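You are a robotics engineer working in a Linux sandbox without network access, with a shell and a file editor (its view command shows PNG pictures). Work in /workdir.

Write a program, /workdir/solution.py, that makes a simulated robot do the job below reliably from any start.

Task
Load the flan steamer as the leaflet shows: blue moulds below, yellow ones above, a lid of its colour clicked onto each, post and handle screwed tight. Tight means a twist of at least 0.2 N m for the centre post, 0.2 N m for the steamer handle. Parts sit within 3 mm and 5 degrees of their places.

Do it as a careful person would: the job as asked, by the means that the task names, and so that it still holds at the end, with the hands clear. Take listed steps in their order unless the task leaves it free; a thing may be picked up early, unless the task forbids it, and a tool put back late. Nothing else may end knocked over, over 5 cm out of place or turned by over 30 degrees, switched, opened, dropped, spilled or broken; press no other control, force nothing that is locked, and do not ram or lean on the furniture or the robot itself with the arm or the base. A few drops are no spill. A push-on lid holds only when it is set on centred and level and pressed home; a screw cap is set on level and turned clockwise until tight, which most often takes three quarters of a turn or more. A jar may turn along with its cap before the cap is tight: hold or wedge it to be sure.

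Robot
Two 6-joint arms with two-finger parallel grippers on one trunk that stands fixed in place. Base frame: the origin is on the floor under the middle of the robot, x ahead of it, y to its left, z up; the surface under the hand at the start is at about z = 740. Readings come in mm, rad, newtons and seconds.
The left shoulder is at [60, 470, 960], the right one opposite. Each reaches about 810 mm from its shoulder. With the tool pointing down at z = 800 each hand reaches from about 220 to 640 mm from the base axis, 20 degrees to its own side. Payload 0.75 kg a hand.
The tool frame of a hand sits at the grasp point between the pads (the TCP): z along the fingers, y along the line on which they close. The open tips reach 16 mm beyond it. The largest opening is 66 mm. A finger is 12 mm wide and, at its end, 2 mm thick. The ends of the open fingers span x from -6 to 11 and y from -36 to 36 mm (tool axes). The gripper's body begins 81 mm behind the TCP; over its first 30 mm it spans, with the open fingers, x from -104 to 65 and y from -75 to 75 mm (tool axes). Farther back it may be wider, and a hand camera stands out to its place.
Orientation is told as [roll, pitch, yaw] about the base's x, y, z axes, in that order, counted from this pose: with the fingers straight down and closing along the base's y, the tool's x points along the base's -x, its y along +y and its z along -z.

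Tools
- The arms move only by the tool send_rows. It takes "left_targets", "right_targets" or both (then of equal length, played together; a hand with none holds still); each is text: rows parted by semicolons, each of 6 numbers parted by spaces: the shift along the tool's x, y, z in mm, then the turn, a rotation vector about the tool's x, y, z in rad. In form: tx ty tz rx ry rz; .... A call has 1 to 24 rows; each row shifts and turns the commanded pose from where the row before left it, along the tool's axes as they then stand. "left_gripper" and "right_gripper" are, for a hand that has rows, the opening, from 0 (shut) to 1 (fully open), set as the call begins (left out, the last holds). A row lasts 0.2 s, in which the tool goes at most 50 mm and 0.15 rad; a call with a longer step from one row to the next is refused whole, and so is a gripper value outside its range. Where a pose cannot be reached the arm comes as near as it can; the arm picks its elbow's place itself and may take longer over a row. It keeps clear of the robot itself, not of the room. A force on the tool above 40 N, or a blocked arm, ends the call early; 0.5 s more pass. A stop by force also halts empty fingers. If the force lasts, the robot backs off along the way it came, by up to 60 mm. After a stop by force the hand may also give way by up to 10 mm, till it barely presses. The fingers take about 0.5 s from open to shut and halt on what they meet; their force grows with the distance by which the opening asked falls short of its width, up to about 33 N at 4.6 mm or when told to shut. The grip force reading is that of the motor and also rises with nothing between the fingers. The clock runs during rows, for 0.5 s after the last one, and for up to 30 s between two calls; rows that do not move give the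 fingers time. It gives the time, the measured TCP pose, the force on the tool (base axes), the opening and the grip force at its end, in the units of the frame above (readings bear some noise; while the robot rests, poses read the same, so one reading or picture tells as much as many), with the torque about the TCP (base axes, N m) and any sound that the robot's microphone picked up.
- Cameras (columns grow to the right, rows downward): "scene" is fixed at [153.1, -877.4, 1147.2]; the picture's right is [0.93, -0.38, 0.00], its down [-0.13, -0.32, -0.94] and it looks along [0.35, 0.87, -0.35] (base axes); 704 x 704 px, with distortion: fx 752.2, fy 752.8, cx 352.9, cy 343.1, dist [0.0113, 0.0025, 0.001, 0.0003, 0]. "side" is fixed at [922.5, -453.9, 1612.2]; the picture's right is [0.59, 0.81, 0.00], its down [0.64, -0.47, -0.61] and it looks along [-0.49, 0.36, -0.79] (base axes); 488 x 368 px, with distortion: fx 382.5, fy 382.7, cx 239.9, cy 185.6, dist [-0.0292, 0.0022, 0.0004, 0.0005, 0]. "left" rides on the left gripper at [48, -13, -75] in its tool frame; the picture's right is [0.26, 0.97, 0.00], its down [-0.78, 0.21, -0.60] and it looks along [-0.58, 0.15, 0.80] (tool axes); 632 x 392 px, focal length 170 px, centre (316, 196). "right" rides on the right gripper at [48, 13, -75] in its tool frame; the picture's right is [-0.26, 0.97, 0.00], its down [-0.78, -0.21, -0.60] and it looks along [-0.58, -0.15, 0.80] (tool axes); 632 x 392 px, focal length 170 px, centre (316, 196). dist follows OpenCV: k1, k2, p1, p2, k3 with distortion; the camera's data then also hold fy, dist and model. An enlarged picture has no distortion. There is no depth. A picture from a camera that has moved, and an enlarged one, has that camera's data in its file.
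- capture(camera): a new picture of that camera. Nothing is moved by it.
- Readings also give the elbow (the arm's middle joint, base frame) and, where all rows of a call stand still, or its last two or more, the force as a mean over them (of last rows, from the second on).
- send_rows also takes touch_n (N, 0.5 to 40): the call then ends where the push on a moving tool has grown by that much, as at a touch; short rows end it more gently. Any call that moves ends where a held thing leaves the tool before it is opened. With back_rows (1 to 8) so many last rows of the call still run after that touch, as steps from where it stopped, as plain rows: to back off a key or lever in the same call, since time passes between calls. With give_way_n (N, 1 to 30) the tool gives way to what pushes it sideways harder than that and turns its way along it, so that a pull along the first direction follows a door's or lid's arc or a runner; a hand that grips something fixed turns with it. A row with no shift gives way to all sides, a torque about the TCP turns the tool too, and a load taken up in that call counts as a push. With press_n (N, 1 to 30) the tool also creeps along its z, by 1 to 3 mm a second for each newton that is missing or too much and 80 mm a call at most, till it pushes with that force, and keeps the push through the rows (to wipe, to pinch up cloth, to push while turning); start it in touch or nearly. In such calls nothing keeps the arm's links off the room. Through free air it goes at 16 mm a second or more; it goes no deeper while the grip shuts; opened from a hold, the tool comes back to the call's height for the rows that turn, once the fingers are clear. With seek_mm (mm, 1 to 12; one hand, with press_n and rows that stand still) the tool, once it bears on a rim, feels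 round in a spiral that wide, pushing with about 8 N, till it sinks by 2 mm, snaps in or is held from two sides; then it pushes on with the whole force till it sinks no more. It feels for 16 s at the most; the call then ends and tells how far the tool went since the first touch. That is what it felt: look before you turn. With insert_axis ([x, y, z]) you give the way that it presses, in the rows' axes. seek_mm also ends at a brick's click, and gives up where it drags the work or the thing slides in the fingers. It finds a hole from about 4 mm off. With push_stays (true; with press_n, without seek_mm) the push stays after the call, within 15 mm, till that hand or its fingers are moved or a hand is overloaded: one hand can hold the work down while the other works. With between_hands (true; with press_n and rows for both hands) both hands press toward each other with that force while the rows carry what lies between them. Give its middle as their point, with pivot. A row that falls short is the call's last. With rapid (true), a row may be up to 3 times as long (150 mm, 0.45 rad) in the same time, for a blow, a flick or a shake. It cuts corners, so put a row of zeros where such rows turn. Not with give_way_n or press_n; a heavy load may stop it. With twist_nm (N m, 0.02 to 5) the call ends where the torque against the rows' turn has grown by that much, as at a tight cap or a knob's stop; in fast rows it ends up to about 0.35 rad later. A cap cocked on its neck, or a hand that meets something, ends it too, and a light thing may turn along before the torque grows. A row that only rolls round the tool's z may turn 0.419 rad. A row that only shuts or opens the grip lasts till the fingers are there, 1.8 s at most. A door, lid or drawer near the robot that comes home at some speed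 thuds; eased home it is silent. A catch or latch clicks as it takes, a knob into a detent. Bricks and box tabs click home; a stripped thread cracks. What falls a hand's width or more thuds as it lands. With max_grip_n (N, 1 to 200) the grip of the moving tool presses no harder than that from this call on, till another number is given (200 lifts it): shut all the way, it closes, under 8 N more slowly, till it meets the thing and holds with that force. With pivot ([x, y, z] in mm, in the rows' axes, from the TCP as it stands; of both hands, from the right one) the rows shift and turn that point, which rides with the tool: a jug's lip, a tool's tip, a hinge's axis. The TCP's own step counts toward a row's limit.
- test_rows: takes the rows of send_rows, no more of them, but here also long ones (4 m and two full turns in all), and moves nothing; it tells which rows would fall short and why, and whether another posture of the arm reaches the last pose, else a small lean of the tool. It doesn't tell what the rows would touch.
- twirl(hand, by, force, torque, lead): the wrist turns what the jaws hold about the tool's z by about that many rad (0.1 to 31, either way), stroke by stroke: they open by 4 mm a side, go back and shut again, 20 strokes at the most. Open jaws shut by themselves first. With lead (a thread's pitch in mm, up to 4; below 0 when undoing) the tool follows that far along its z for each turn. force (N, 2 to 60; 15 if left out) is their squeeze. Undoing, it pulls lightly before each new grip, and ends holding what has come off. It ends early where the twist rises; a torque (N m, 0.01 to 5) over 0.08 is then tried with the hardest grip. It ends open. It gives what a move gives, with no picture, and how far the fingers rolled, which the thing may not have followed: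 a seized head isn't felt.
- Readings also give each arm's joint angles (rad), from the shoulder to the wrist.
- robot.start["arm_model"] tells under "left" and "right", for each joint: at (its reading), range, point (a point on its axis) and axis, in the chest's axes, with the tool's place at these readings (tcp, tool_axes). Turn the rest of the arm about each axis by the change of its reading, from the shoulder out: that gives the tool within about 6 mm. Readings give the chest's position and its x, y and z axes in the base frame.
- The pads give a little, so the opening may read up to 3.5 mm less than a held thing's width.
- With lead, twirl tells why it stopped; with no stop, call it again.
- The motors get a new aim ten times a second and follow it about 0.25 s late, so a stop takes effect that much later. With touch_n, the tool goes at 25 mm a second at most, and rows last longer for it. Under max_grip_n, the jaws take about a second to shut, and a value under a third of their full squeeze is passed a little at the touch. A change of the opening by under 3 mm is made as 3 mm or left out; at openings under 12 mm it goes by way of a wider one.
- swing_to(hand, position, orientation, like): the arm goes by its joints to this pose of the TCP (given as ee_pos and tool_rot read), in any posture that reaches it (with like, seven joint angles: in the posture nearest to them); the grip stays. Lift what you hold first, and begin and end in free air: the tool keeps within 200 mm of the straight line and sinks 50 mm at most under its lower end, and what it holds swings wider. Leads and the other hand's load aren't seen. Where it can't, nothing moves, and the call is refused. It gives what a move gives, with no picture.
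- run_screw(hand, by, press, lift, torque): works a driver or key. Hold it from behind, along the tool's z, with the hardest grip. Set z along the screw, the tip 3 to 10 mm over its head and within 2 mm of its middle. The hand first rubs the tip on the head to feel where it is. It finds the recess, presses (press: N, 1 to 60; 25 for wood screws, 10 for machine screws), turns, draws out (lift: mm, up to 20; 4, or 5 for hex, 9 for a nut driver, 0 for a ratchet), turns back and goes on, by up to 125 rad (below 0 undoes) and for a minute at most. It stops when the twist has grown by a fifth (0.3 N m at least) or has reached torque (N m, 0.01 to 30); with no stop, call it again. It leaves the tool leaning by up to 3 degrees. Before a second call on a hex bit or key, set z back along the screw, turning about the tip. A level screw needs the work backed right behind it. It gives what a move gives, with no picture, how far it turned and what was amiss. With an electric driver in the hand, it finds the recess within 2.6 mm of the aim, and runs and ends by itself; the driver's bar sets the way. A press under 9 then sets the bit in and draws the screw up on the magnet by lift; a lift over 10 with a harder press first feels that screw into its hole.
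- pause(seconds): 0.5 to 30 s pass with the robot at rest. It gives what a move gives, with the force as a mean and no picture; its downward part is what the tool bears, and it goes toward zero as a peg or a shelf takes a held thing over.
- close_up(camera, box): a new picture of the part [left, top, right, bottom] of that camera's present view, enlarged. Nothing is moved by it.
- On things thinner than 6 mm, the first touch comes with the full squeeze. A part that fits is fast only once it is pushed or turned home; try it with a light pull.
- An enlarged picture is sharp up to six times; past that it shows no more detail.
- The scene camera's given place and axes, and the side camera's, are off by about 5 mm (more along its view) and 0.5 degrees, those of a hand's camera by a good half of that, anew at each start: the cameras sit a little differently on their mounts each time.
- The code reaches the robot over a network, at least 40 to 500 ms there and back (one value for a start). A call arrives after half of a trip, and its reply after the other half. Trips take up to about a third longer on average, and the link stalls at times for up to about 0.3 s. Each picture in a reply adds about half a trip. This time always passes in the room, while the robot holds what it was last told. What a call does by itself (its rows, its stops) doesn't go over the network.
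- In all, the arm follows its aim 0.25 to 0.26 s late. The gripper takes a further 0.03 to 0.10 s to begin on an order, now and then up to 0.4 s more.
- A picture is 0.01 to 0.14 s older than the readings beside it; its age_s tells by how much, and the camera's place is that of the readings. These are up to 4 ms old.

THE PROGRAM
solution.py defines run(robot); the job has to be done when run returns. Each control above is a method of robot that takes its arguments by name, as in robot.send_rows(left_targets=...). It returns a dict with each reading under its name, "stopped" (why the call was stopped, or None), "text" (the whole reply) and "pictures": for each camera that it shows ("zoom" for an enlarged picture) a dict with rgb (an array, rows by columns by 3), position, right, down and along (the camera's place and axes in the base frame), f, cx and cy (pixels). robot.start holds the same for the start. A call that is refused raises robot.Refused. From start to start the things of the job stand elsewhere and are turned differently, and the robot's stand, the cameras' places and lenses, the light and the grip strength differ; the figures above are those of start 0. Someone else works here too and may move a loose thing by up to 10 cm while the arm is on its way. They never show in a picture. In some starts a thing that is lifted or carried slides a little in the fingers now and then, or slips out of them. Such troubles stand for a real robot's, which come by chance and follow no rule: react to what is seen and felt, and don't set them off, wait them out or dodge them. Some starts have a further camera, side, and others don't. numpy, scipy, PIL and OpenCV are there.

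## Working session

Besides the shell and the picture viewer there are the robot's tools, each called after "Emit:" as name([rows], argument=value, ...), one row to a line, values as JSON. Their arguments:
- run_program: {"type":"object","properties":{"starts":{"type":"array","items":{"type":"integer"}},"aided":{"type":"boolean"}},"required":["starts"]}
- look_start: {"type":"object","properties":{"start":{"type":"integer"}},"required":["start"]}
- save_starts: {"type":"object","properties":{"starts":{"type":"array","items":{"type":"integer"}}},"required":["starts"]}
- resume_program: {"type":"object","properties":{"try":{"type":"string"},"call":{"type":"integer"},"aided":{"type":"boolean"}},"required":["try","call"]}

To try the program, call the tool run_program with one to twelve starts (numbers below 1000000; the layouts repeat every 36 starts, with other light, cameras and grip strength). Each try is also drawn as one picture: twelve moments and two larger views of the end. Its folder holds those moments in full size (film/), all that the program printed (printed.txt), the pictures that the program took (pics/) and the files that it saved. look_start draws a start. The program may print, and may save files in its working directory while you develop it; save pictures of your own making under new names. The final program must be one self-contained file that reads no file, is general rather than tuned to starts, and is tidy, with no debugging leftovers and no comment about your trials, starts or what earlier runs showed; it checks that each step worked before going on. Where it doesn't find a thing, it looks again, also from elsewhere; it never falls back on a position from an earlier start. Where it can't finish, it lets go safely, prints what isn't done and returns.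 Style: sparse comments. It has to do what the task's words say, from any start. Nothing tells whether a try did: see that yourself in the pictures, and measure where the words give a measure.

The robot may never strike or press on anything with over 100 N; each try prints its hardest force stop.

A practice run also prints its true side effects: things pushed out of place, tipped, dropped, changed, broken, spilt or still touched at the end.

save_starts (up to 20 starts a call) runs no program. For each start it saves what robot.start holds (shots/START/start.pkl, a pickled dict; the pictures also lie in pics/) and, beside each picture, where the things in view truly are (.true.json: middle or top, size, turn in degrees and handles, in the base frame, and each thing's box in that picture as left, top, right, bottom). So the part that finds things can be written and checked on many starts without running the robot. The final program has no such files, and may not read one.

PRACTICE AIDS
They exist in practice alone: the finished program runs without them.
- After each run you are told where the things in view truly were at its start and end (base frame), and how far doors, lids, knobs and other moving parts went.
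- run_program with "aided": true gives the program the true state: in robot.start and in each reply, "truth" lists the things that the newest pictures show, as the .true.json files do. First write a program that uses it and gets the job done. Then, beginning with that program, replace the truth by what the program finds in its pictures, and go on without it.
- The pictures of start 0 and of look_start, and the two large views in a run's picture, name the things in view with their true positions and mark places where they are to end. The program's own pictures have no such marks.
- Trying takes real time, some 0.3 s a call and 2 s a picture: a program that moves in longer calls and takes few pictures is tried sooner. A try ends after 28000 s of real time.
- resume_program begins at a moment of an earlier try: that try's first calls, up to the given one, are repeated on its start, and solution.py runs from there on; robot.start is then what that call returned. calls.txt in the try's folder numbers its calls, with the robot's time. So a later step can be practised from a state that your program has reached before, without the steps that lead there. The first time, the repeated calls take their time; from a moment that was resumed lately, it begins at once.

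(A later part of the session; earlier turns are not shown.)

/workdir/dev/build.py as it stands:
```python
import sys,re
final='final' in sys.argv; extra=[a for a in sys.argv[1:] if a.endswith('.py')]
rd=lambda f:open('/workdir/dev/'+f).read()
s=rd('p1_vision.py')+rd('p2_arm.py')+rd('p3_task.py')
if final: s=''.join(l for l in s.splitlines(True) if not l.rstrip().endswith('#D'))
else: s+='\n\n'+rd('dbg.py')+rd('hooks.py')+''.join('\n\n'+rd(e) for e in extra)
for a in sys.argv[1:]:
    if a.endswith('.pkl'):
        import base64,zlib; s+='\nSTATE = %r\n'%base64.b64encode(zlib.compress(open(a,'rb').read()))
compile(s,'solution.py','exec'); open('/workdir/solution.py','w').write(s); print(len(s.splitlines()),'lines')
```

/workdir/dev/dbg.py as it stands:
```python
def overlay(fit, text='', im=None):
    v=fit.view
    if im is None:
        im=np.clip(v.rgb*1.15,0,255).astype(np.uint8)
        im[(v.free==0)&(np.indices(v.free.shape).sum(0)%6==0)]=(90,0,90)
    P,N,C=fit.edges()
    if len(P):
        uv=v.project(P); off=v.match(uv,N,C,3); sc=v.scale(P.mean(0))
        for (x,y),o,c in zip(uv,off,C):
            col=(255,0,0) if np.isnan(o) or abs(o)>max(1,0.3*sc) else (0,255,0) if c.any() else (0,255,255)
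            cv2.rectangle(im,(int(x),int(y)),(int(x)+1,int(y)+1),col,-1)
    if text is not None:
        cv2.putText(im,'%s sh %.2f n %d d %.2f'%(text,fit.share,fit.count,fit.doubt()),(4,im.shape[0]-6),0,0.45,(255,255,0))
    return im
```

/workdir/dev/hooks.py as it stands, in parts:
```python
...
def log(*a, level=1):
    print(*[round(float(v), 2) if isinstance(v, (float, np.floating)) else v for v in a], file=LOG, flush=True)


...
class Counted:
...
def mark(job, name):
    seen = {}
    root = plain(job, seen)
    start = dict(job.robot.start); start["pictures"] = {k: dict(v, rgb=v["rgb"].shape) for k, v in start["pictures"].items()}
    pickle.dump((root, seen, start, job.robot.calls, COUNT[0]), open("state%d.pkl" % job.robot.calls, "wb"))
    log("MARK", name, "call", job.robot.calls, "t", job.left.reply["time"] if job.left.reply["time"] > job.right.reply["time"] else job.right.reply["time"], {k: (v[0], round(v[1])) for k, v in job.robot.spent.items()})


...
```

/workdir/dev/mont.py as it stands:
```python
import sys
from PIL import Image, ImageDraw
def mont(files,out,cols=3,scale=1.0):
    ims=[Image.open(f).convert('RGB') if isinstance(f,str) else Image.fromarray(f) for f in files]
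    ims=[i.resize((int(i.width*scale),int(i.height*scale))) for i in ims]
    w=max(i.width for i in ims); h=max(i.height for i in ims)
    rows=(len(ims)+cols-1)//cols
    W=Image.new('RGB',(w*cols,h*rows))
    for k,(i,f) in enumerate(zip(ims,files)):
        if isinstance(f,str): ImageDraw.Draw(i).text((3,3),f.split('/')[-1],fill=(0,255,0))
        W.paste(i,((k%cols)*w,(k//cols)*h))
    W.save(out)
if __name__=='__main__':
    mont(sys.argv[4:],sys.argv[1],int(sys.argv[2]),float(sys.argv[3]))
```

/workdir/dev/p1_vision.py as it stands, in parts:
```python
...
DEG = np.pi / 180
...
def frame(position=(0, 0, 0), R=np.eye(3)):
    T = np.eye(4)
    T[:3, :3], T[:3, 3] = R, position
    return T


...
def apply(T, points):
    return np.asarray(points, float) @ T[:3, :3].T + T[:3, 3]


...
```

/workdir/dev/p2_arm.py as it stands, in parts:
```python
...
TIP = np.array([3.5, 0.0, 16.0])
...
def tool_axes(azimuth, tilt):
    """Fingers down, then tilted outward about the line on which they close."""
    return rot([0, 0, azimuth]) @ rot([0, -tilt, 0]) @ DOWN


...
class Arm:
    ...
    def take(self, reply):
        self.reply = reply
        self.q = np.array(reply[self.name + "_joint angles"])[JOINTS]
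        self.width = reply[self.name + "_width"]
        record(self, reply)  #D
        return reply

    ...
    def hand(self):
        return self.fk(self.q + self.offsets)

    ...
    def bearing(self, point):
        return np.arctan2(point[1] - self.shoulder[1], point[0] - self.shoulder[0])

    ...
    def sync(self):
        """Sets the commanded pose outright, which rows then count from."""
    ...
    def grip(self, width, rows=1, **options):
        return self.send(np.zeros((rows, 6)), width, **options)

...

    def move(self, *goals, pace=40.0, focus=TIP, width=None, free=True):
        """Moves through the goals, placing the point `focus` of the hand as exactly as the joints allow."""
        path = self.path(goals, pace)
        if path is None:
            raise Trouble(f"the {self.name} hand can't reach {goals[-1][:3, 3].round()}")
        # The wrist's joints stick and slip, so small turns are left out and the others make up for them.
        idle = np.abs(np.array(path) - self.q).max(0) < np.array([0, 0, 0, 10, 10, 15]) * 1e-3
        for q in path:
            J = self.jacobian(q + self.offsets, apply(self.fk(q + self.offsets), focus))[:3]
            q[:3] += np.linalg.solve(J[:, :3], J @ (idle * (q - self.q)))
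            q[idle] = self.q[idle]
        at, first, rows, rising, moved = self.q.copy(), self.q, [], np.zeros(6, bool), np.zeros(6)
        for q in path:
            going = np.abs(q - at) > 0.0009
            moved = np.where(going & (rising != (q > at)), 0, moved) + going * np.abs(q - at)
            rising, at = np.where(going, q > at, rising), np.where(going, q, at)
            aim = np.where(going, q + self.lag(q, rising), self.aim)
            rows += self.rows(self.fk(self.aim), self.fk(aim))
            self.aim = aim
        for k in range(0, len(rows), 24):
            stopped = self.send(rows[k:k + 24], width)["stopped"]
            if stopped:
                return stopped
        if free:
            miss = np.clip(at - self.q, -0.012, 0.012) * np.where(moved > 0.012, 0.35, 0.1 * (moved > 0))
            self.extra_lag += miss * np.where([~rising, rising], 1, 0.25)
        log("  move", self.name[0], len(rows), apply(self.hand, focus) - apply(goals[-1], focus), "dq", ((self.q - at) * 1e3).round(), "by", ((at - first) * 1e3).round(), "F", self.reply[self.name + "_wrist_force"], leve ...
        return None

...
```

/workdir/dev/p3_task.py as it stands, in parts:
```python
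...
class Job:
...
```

```bash
cd /workdir/runs/011_start0; grep -E "TEXT|press|DOWN|PLACED|OFF|MARK|post|grip" log.txt | cut -c1-200 | tail -52; python ../../dev/mont.py /tmp/b.png 4 0.65 $(ls s0*.jpg | tail -6) $(ls v0*.jpg | tail -12| head -10)
```

```text
gripped 21.1 33.1
OFF 36 [-3.2  0.2 31.6  0.5  0.3 -0.3]
DOWN [ 5.2 -7.9 31.9  0.2  0.2 -0.4] 
PLACED [-0.2 -4.7  0.9  0.7  1.5  0.9]
MARK rack call 27 t 25.6 {'swing_to': (2, 3), 'send_rows': (13, 34), 'close_up': (11, 15), 'capture': (1, 1)}
gripped 54.7 32.7
OFF 30 [-5.2 -0.  29.3  0.3  0.6 -0.3]
OFF 10 [-4.9  2.   7.5  0.6  0.7 -0.2]
DOWN [-5.5  3.  -2.4  1.   1.  -0.2] 
PLACED [-0.7  4.3 -0.3  0.4  0.4  0. ]
MARK mould call 47 t 40.1 {'swing_to': (2, 3), 'send_rows': (23, 57), 'close_up': (21, 28), 'capture': (1, 1)}
gripped 14.6 32.8
OFF 20 [-8.3  0.4 19.9 -1.3 -2.  -0.1]
OFF 5 [ 0.8 -3.  14.2  1.1  0.1 -2.1]
DOWN [ 3.4 -4.3 13.8 -0.2 -0.3 -0.9] 
MARK lid down call 63 t 54.7 {'swing_to': (2, 3), 'send_rows': (31, 73), 'close_up': (29, 38), 'capture': (1, 1)}
press 5 [ 5.3 -5.4 59. ] [-2.6, 1.9, 6.5] [-0.22, 0.0, -0.01] None
press 10 [ 5.1 -4.5 58.4] [2.1, -1.3, 16.5] [0.11, 0.19, -0.05] None
press 15 [ 5.3 -4.3 58.4] [-0.4, -0.6, 19.7] [-0.21, -0.06, -0.05] None
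press 20 [ 4.9 -3.4 58.2] [1.3, -1.0, 23.3] [-0.24, 0.02, -0.06] None
press 25 [ 4.4 -3.  58.1] [1.6, -0.8, 26.9] [-0.33, -0.14, -0.08] None
press 30 [ 3.6 -1.5 56.8] [2.0, -2.0, 32.4] [-0.2, -0.15, -0.04] None
PLACED [ 0.   2.7  0.2  0.6  0.4 -0. ]
MARK lid call 78 t 66.5 {'swing_to': (2, 3), 'send_rows': (42, 99), 'close_up': (33, 45), 'capture': (1, 1)}
  v044 sight post | [634.5 108.7 751.4] lean 0.7 yaw -8.0 sh 0.61 n 166
  v045 sight post | [636.4 108.8 752.4] lean 1.3 yaw -8.6 sh 0.52 n 200
  v046 sight post | [634.8 108.6 755.9] lean 0.4 yaw -8.7 sh 0.59 n 217
gripped 26.8 32.8
  v047 held post | [633.1 108.9 780.6] lean 2.3 yaw -9.0 sh 0.66 n 188
  v048 held post | [455.8  87.4 812.2] lean 1.5 yaw -20.8 sh 0.77 n 126
OFF 35 [ 0.1 -1.7 34.2 -0.1  0.3  0. ]
  v050 held post | [460.7  83.1 806. ] lean 1.1 yaw -20.7 sh 0.75 n 96
OFF 16 [ 5.  -6.  28.  -1.3 -1.2  0.2]
  v052 held post | [468.9  78.5 805.1] lean 3.3 yaw -20.6 sh 0.41 n 92
DOWN [ 12.5 -11.1  26.3  -2.5  -2.9   0.3] 
MARK post down call 94 t 78.5 {'swing_to': (2, 3), 'send_rows': (50, 118), 'close_up': (39, 54), 'capture': (3, 4)}
PLACED [ 4.1  0.1 -0.9  0.6  0.1  0. ]
[('steamer pan', [444.0, 76.0, 764.0], -90.0, 0, [740.0, 789.0]), ('flan rack', [459.0, 63.0, 791.0], -99.0, 27, [732.0, 851.0]), ('flan mould', [406.0, 124.0, 771.0], -122.0, 81, [731.0, 812.0]), ('f
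MARK post call 98 t 81.3 {'swing_to': (2, 3), 'send_rows': (52, 125), 'close_up': (41, 58), 'capture': (3, 4)}
```

View /tmp/b.png

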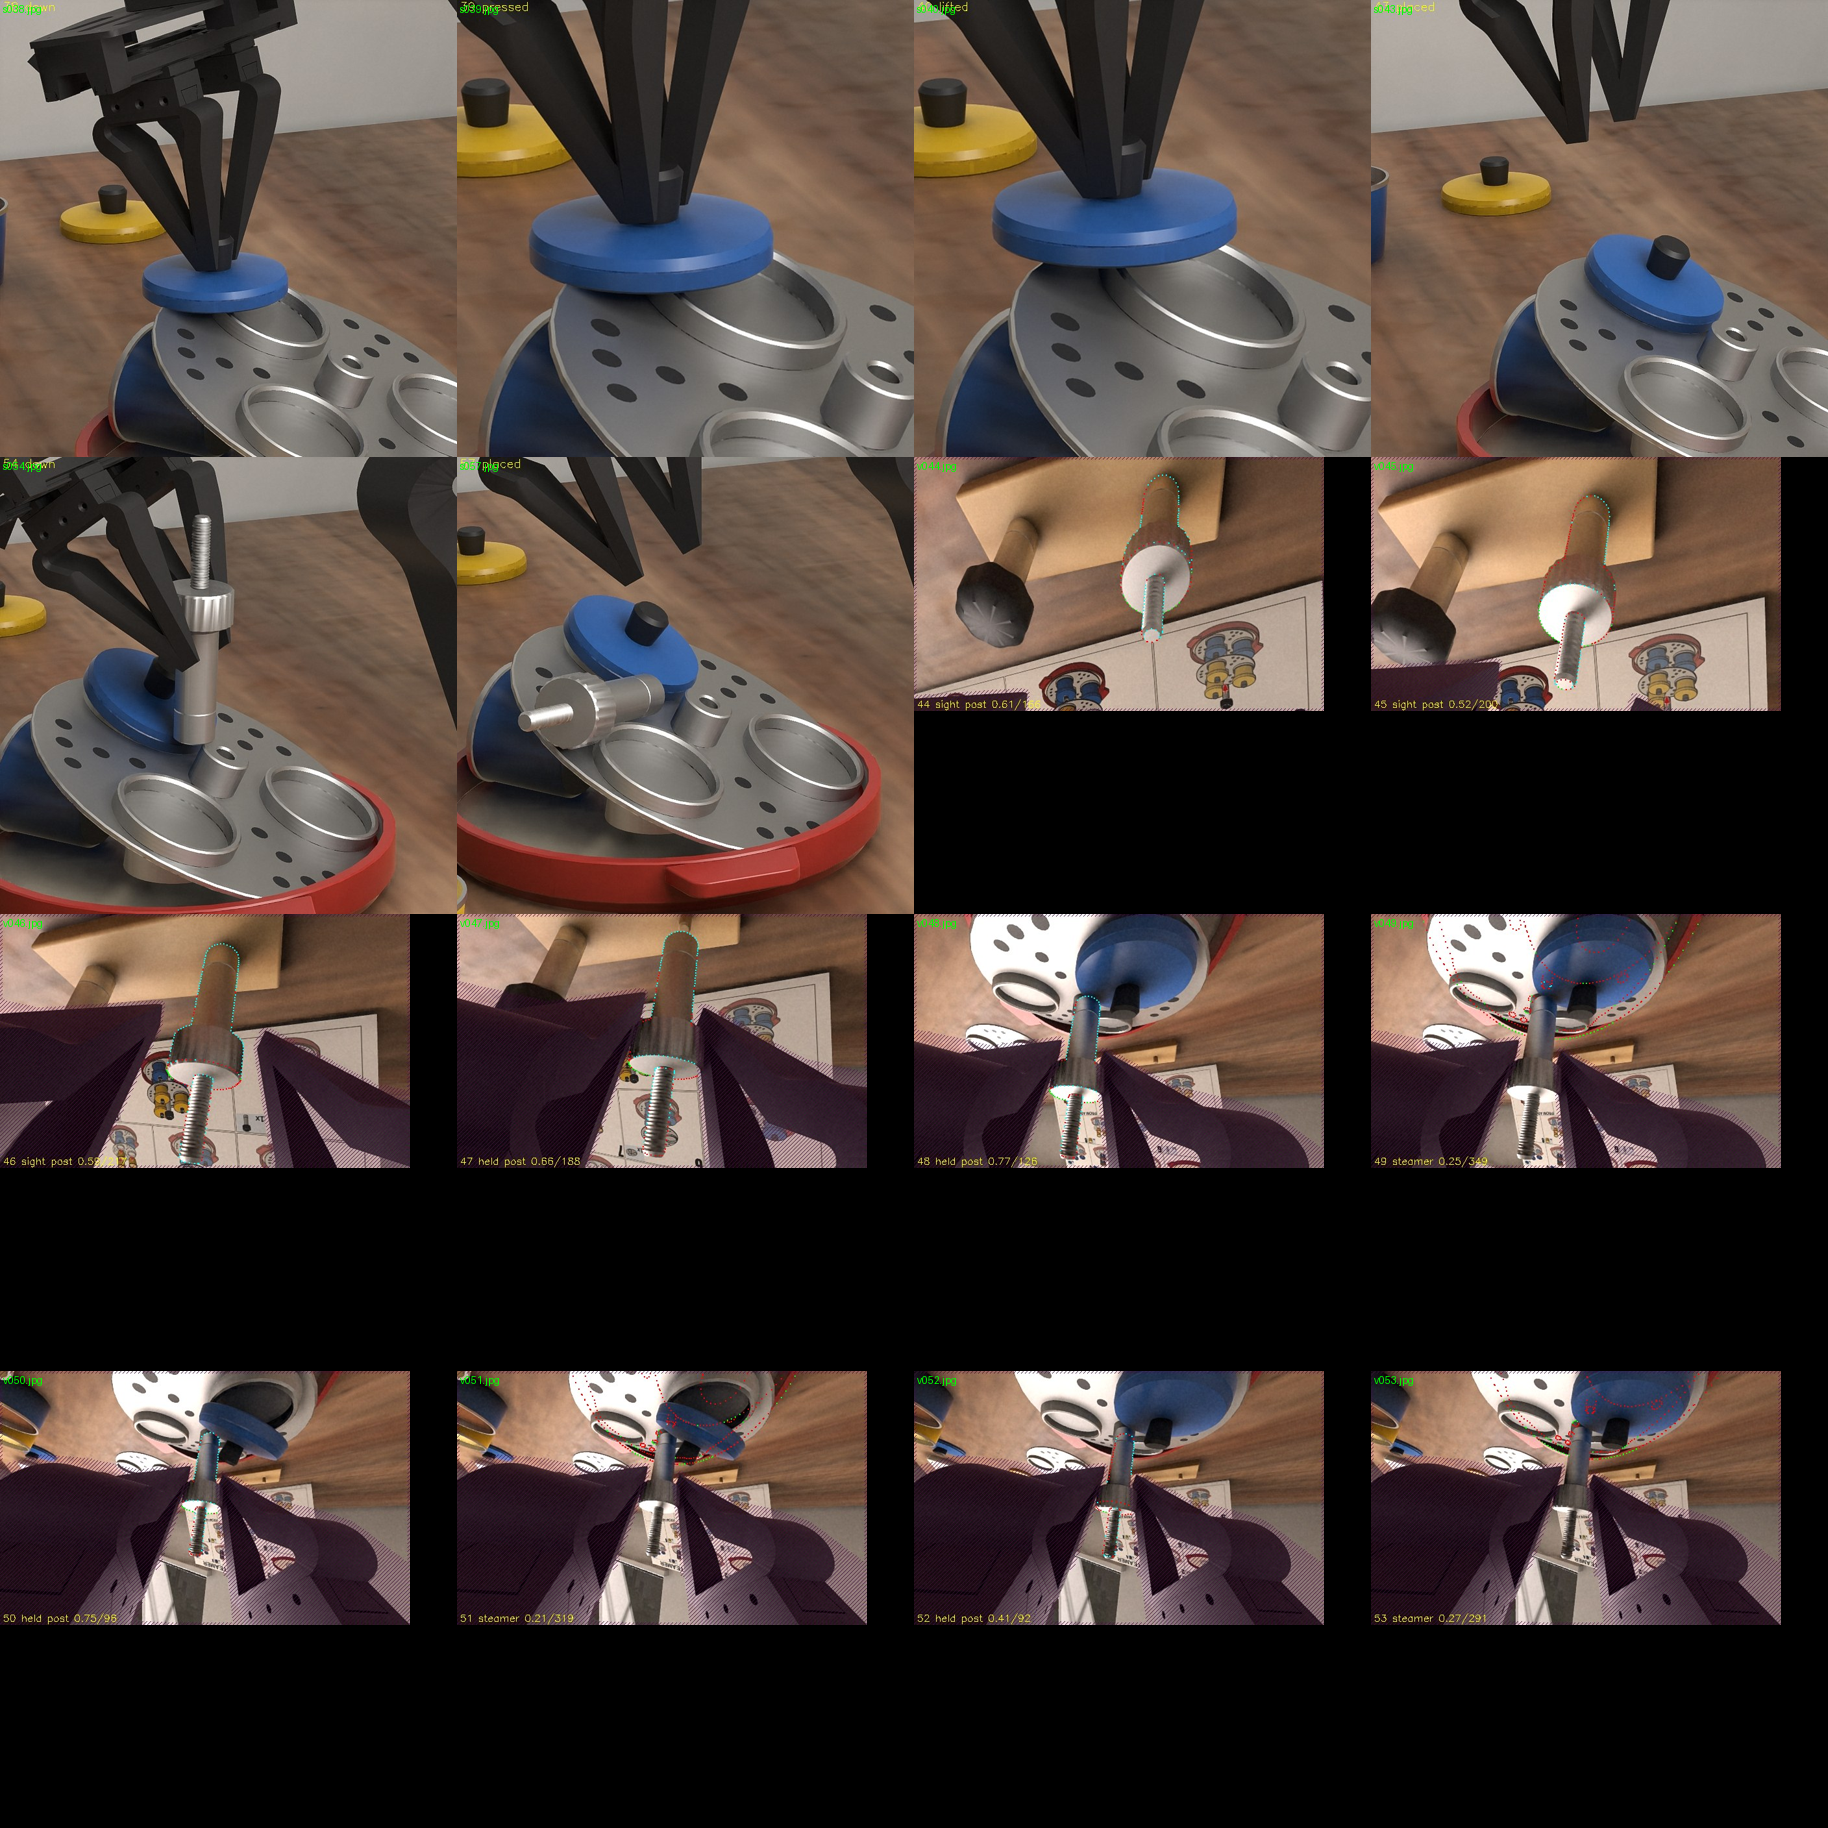

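```bash
cd /workdir/dev; python - <<'EOF'
s=open('p2_arm.py').read()
s=s.replace("def move(self, *goals, pace=40.0, focus=TIP, width=None, free=True):","def move(self, *goals, pace=40.0, focus=TIP, width=None, free=True, slack=0.01, rest=1):")
s=s.replace("np.array([0, 0, 0, 10, 10, 15]) * 1e-3","np.array([0, 0, 0, 1, 1, 1.5]) * slack")
s=s.replace("        for k in range(0, len(rows), 24):","        rows += [np.zeros(6)] * rest\n        for k in range(0, len(rows), 24):")
open('p2_arm.py','w').write(s)
EOF
cat > x2.py <<'EOF'
def run(robot):
    robot=Counted(robot); job=Job(robot); rng=np.random.default_rng(0)
    L=job.left; L.sync(); job.right.sync(); job.right.move(frame((330,-560,1000),tool_axes(0,0)))
    P=np.array([440,80,850.]); R=tool_axes(L.bearing(P),10*DEG)
    def drift(tag):
        q=L.q; L.take(robot.pause(seconds=0.5)); log(tag,'drift',((L.q-q)*1e3).round())
    L.move(frame(P+[0,0,20],R),rest=0); drift('long0')
    for i in range(12):
        slack=(0.01,0.035)[i%2]; rest=(i//2)%2
        Q=P+np.r_[rng.normal(0,4,2),0]; log('--- slack',slack,'rest',rest)
        L.move(frame(Q+[0,0,25],R),pace=15,rest=rest)
        L.move(frame(Q+[0,0,4],R),pace=12,rest=rest); log('E1',slack,rest,L.hand[:3,3]-Q-[0,0,4])
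        if i<4: drift('short%d'%rest)
        L.move(frame(Q+[0,0,3],R),pace=12,rest=rest,slack=slack); log('E2',slack,rest,apply(L.hand,TIP)-apply(frame(Q+[0,0,3],R),TIP))
        L.move(frame(Q+[0,0,-5],R),pace=5,rest=rest,slack=slack); log('E3',slack,rest,apply(L.hand,TIP)-apply(frame(Q+[0,0,-5],R),TIP))
    for k in range(4):
        q=L.q; L.grip(66); log('zero rows',((L.q-q)*1e3).round())
    L.move(frame(P+[0,300,20],R),rest=1); drift('long1')
    log(L.extra_lag*1e3); mark(job,'end')
EOF
python build.py x2.py
```

```text
897 lines
```

Emit:
run_program(starts=[0,1])

```text
start 0: the program ran to its end; ended at 72 s after 63 calls; force stops 0; side effects: none; picture: runs/012_start0/film.png
truly, at the start (base frame, mm): steamer pan middle [440.0, 80.0, 764.0], turned -90.0 degrees; flan rack middle [510.0, 324.0, 750.0], turned -89.0 degrees; flan mould middle [306.0, 184.0, 762.0], turned -89.0 degrees; flan mould middle [312.0, -145.0, 762.0], turned -89.0 degrees; flan mould middle [359.0, 421.0, 762.0], turned -58.0 degrees; flan rack middle [512.0, -170.0, 750.0], turned -5.0 degrees; flan mould middle [301.0, -53.0, 762.0], turned -88.0 degrees; flan mould middle [301.0, 326.0, 762.0], turned -92.0 degrees; flan mould middle [300.0, -240.0, 762.0], turned -73.0 degrees; flan lid middle [316.0, -363.0, 752.0], turned 139.0 degrees; flan lid middle [578.0, 483.0, 752.0], turned -174.0 degrees; flan lid middle [587.0, -368.0, 752.0], turned -104.0 degrees; centre post middle [626.0, 94.0, 803.0], turned -98.0 degrees; flan lid middle [342.0, 598.0, 752.0], turned -42.0 degrees; flan lid middle [460.0, -343.0, 752.0], turned -107.0 degrees; flan lid middle [462.0, 497.0, 752.0], turned -25.0 degrees
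truly, at the end (base frame, mm): steamer pan middle [440.0, 80.0, 764.0], turned -90.0 degrees; flan rack middle [510.0, 324.0, 750.0], turned -89.0 degrees; flan mould middle [306.0, 184.0, 762.0], turned -89.0 degrees; flan mould middle [312.0, -145.0, 762.0], turned -89.0 degrees; flan mould middle [359.0, 421.0, 762.0], turned -58.0 degrees; flan rack middle [512.0, -170.0, 750.0], turned -5.0 degrees; flan mould middle [301.0, -53.0, 762.0], turned -88.0 degrees; flan mould middle [301.0, 326.0, 762.0], turned -92.0 degrees; flan mould middle [300.0, -240.0, 762.0], turned -73.0 degrees; flan lid middle [316.0, -363.0, 752.0], turned 139.0 degrees; flan lid middle [578.0, 483.0, 752.0], turned -174.0 degrees; flan lid middle [587.0, -368.0, 752.0], turned -104.0 degrees; centre post middle [626.0, 94.0, 803.0], turned -98.0 degrees; flan lid middle [342.0, 598.0, 752.0], turned -42.0 degrees; flan lid middle [460.0, -343.0, 752.0], turned -107.0 degrees; flan lid middle [462.0, 497.0, 752.0], turned -25.0 degrees

start 1: the program ran to its end; ended at 73 s after 63 calls; force stops 0; side effects: none; picture: runs/012_start1/film.png
truly, at the start (base frame, mm): steamer pan middle [440.0, 180.0, 764.0], turned -90.0 degrees; flan rack middle [522.0, 440.0, 750.0], turned -97.0 degrees; flan mould middle [296.0, 280.0, 762.0], turned -69.0 degrees; flan mould middle [356.0, -102.0, 762.0], turned -91.0 degrees; flan mould middle [320.0, 514.0, 762.0], turned -166.0 degrees; flan rack middle [503.0, -54.0, 750.0], turned -1.0 degrees; flan mould middle [328.0, -7.0, 762.0], turned 21.0 degrees; flan mould middle [345.0, 390.0, 762.0], turned -114.0 degrees; flan mould middle [706.0, -203.0, 762.0], turned -104.0 degrees; flan lid middle [330.0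, -225.0, 752.0], turned -30.0 degrees; flan lid middle [329.0, 611.0, 752.0], turned 173.0 degrees; flan lid middle [592.0, -264.0, 752.0], turned 166.0 degrees; centre post middle [606.0, 244.0, 803.0], turned -60.0 degrees; flan lid middle [535.0, 689.0, 752.0], turned -164.0 degrees; flan lid middle [438.0, -209.0, 752.0], turned -23.0 degrees; flan lid middle [711.0, 480.0, 752.0], turned 67.0 degrees
truly, at the end (base frame, mm): steamer pan middle [440.0, 180.0, 764.0], turned -90.0 degrees; flan rack middle [522.0, 440.0, 750.0], turned -97.0 degrees; flan mould middle [296.0, 280.0, 762.0], turned -69.0 degrees; flan mould middle [356.0, -102.0, 762.0], turned -91.0 degrees; flan mould middle [320.0, 514.0, 762.0], turned -166.0 degrees; flan rack middle [503.0, -54.0, 750.0], turned -1.0 degrees; flan mould middle [328.0, -7.0, 762.0], turned 21.0 degrees; flan mould middle [345.0, 390.0, 762.0], turned -114.0 degrees; flan mould middle [706.0, -203.0, 762.0], turned -104.0 degrees; flan lid middle [330.0, -225.0, 752.0], turned -30.0 degrees; flan lid middle [329.0, 611.0, 752.0], turned 173.0 degrees; flan lid middle [592.0, -264.0, 752.0], turned 166.0 degrees; centre post middle [606.0, 244.0, 803.0], turned -60.0 degrees; flan lid middle [535.0, 689.0, 752.0], turned -164.0 degrees; flan lid middle [438.0, -209.0, 752.0], turned -23.0 degrees; flan lid middle [711.0, 480.0, 752.0], turned 67.0 degrees
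```

```bash
cd /workdir/runs; for d in 012_start0 013_start1; do echo $d; grep -E "drift|zero|MARK" $d/log.txt; tail -3 $d/log.txt | head -2; python - <<EOF
import re,numpy as np
np.set_printoptions(precision=2,suppress=True)
D={}
for l in open('$d/log.txt'):
    if l[0]=='E':
        a=l.split('[')[0].split(); D.setdefault(tuple(a),[]).append([float(v) for v in l.split('[')[1].strip(']\n').split()])
for k in sorted(D): a=np.array(D[k]); print(k,np.hypot(a[:,0],a[:,1]),a[:,2])
EOF
done; grep move 012_start0/log.txt | sed -n 20,36p | cut -c1-130
```

```text
012_start0
long0 drift [ 0.  2. -3. -5. -6. -2.]
short0 drift [ 0.  2.  2.  0. -1.  2.]
short0 drift [ 0.  0.  1.  0. -2.  0.]
short1 drift [0. 0. 2. 0. 0. 0.]
short1 drift [ 0.  0.  2.  0. -2.  0.]
zero rows [-1.  0.  0.  0.  0.  0.]
zero rows [0. 0. 0. 0. 0. 0.]
zero rows [ 0.  0. -1.  0. -2.  0.]
zero rows [0. 0. 0. 0. 0. 0.]
long1 drift [ 0. -2.  0.  0.  0. -2.]
MARK end call 63 t 71.9 {'swing_to': (2, 2), 'send_rows': (55, 61), 'pause': (6, 5)}
[[-1.2  1.1 -1.8  0.2 -0.5 -5.9]
 [-0.1  2.7 -1.6  0.9 -4.1 -1.1]]
('E1', '0.01', '0') [1.5  1.03 1.36] [-0.6  0.6  0. ]
('E1', '0.01', '1') [1.17 0.22 0.36] [-0.2  1.   0.2]
('E1', '0.04', '0') [1.72 0.14 1.03] [-1.6  0.3  0.1]
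('E1', '0.04', '1') [1.14 0.3  0.5 ] [ 0.3 -0.6  0.9]
('E2', '0.01', '0') [0.28 1.04 0.41] [ 0.6 -1.2 -0.4]
('E2', '0.01', '1') [0.51 0.72 1.04] [-0.9  0.6 -2.1]
('E2', '0.04', '0') [1.63 0.86 1.43] [-0.9  0.1 -0.3]
('E2', '0.04', '1') [0.2  0.1  0.78] [ 0.5  0.1 -0. ]
('E3', '0.01', '0') [1.36 0.58 0.94] [-2.2 -0.4 -0.5]
('E3', '0.01', '1') [0.6  0.2  0.61] [ 0.6 -0.4  0.7]
('E3', '0.04', '0') [1.8  2.05 1.89] [-1.8 -0.1  1.5]
('E3', '0.04', '1') [1.39 1.14 0.45] [1.  0.9 0.6]
013_start1
  move l 2 [-0.6 -1.   0.6] dq [ 1. -0. -2.  3.  1.  0.] by [ -3.  24.  35.   0. -57.   0.] F [1.2, -1.5, 2.1]
  move l 1 [-1.   0.3 -1.2] dq [ 2. -0.  4. -3. -2.  2.] by [-2.  3.  0.  0.  0.  0.] F [-1.1, 0.8, 1.8]
  move l 2 [-0.5 -0.3 -0.4] dq [ 1.  4. -7.  0.  9.  1.] by [ -1.  10.   7.   0. -21.   0.] F [1.0, 0.0, 1.8]
  move l 3 [ 0.4 -0.5 -0.1] dq [-1.  2. -3.  3.  0.  0.] by [ -8. -56.  -6.   0.  56.   0.] F [0.8, 0.2, -3.4]
  move l 2 [-0.2  0.1  0.3] dq [ 0. -0. -1.  0.  2. -1.] by [  0.  25.  29.   0. -53.   0.] F [0.5, -1.4, 3.1]
  move l 1 [ 0.7 -0.5  0.1] dq [ 0.  2. -3. -1.  0.  0.] by [ 0.  3. -2.  0.  0.  0.] F [-6.0, 5.9, 0.1]
  move l 2 [ 1.5 -1.4 -0.1] dq [  0.   6. -10.   0.   2.   0.] by [ 0. 17. -4.  0.  0.  0.] F [-5.5, 5.1, 0.4]
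  move l 4 [ 0.8 -1.1  0.6] dq [ 0.  3. -8.  0.  4.  0.] by [ 11. -68.  18.   0.  38.   0.] F [8.0, -7.5, -0.7]
  move l 3 [ 0.1 -0.4  1. ] dq [ 0. -5.  6.  0. -8.  0.] by [  0.  24.  34.   0. -57.   0.] F [0.6, -1.4, 2.0]
  move l 2 [-0.6  0.4  0.6] dq [ 0. -4.  5.  0. -3.  0.] by [0. 4. 0. 0. 0. 0.] F [1.6, -2.0, 2.4]
  move l 3 [-0.2 -0.  -0.4] dq [ 0.  3. -5.  0.  7.  0.] by [  0.  18.  -2.   0. -11.   0.] F [-5.3, 6.4, 0.4]
  move l 4 [-0.6  0.7 -0.8] dq [-0. -0.  3.  1.  1. -2.] by [ -4. -28. -58.   0.  80.   0.] F [-0.2, -0.4, -3.2]
  move l 3 [ 0.3 -0.1 -0.6] dq [ 0. -1.  4.  0. -7.  0.] by [  0.  27.  24.   0. -54.   0.] F [1.3, -1.8, 1.9]
  move l 2 [0.  0.1 0.1] dq [0. 0. 1. 0. 0. 0.] by [0. 0. 0. 0. 0. 0.] F [1.7, -1.9, 2.6]
  move l 3 [-0.7  0.9  0.9] dq [ 0. -3.  3.  0.  3.  2.] by [ 0. 19. -8.  0.  0.  0.] F [-4.8, 4.5, 0.9]
  move l 2 [-0.2 -0.9 -0.1] dq [ 1.  1. -2.  2. -0.  0.] by [ -6. -39. -31.   0.  59.   0.] F [-0.3, 0.5, -3.7]
  move l 2 [-0.9  1.2  0. ] dq [ 1. -1.  2. -5.  5.  1.] by [ -1.  25.  28.   0. -53.   0.] F [1.1, -1.2, 1.9]grep: 013_start1/log.txt: No such file or directory
tail: cannot open '013_start1/log.txt' for reading: No such file or directory
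Traceback (most recent call last):
  File "<stdin>", line 4, in <module>
FileNotFoundError: [Errno 2] No such file or directory: '013_start1/log.txt'
```

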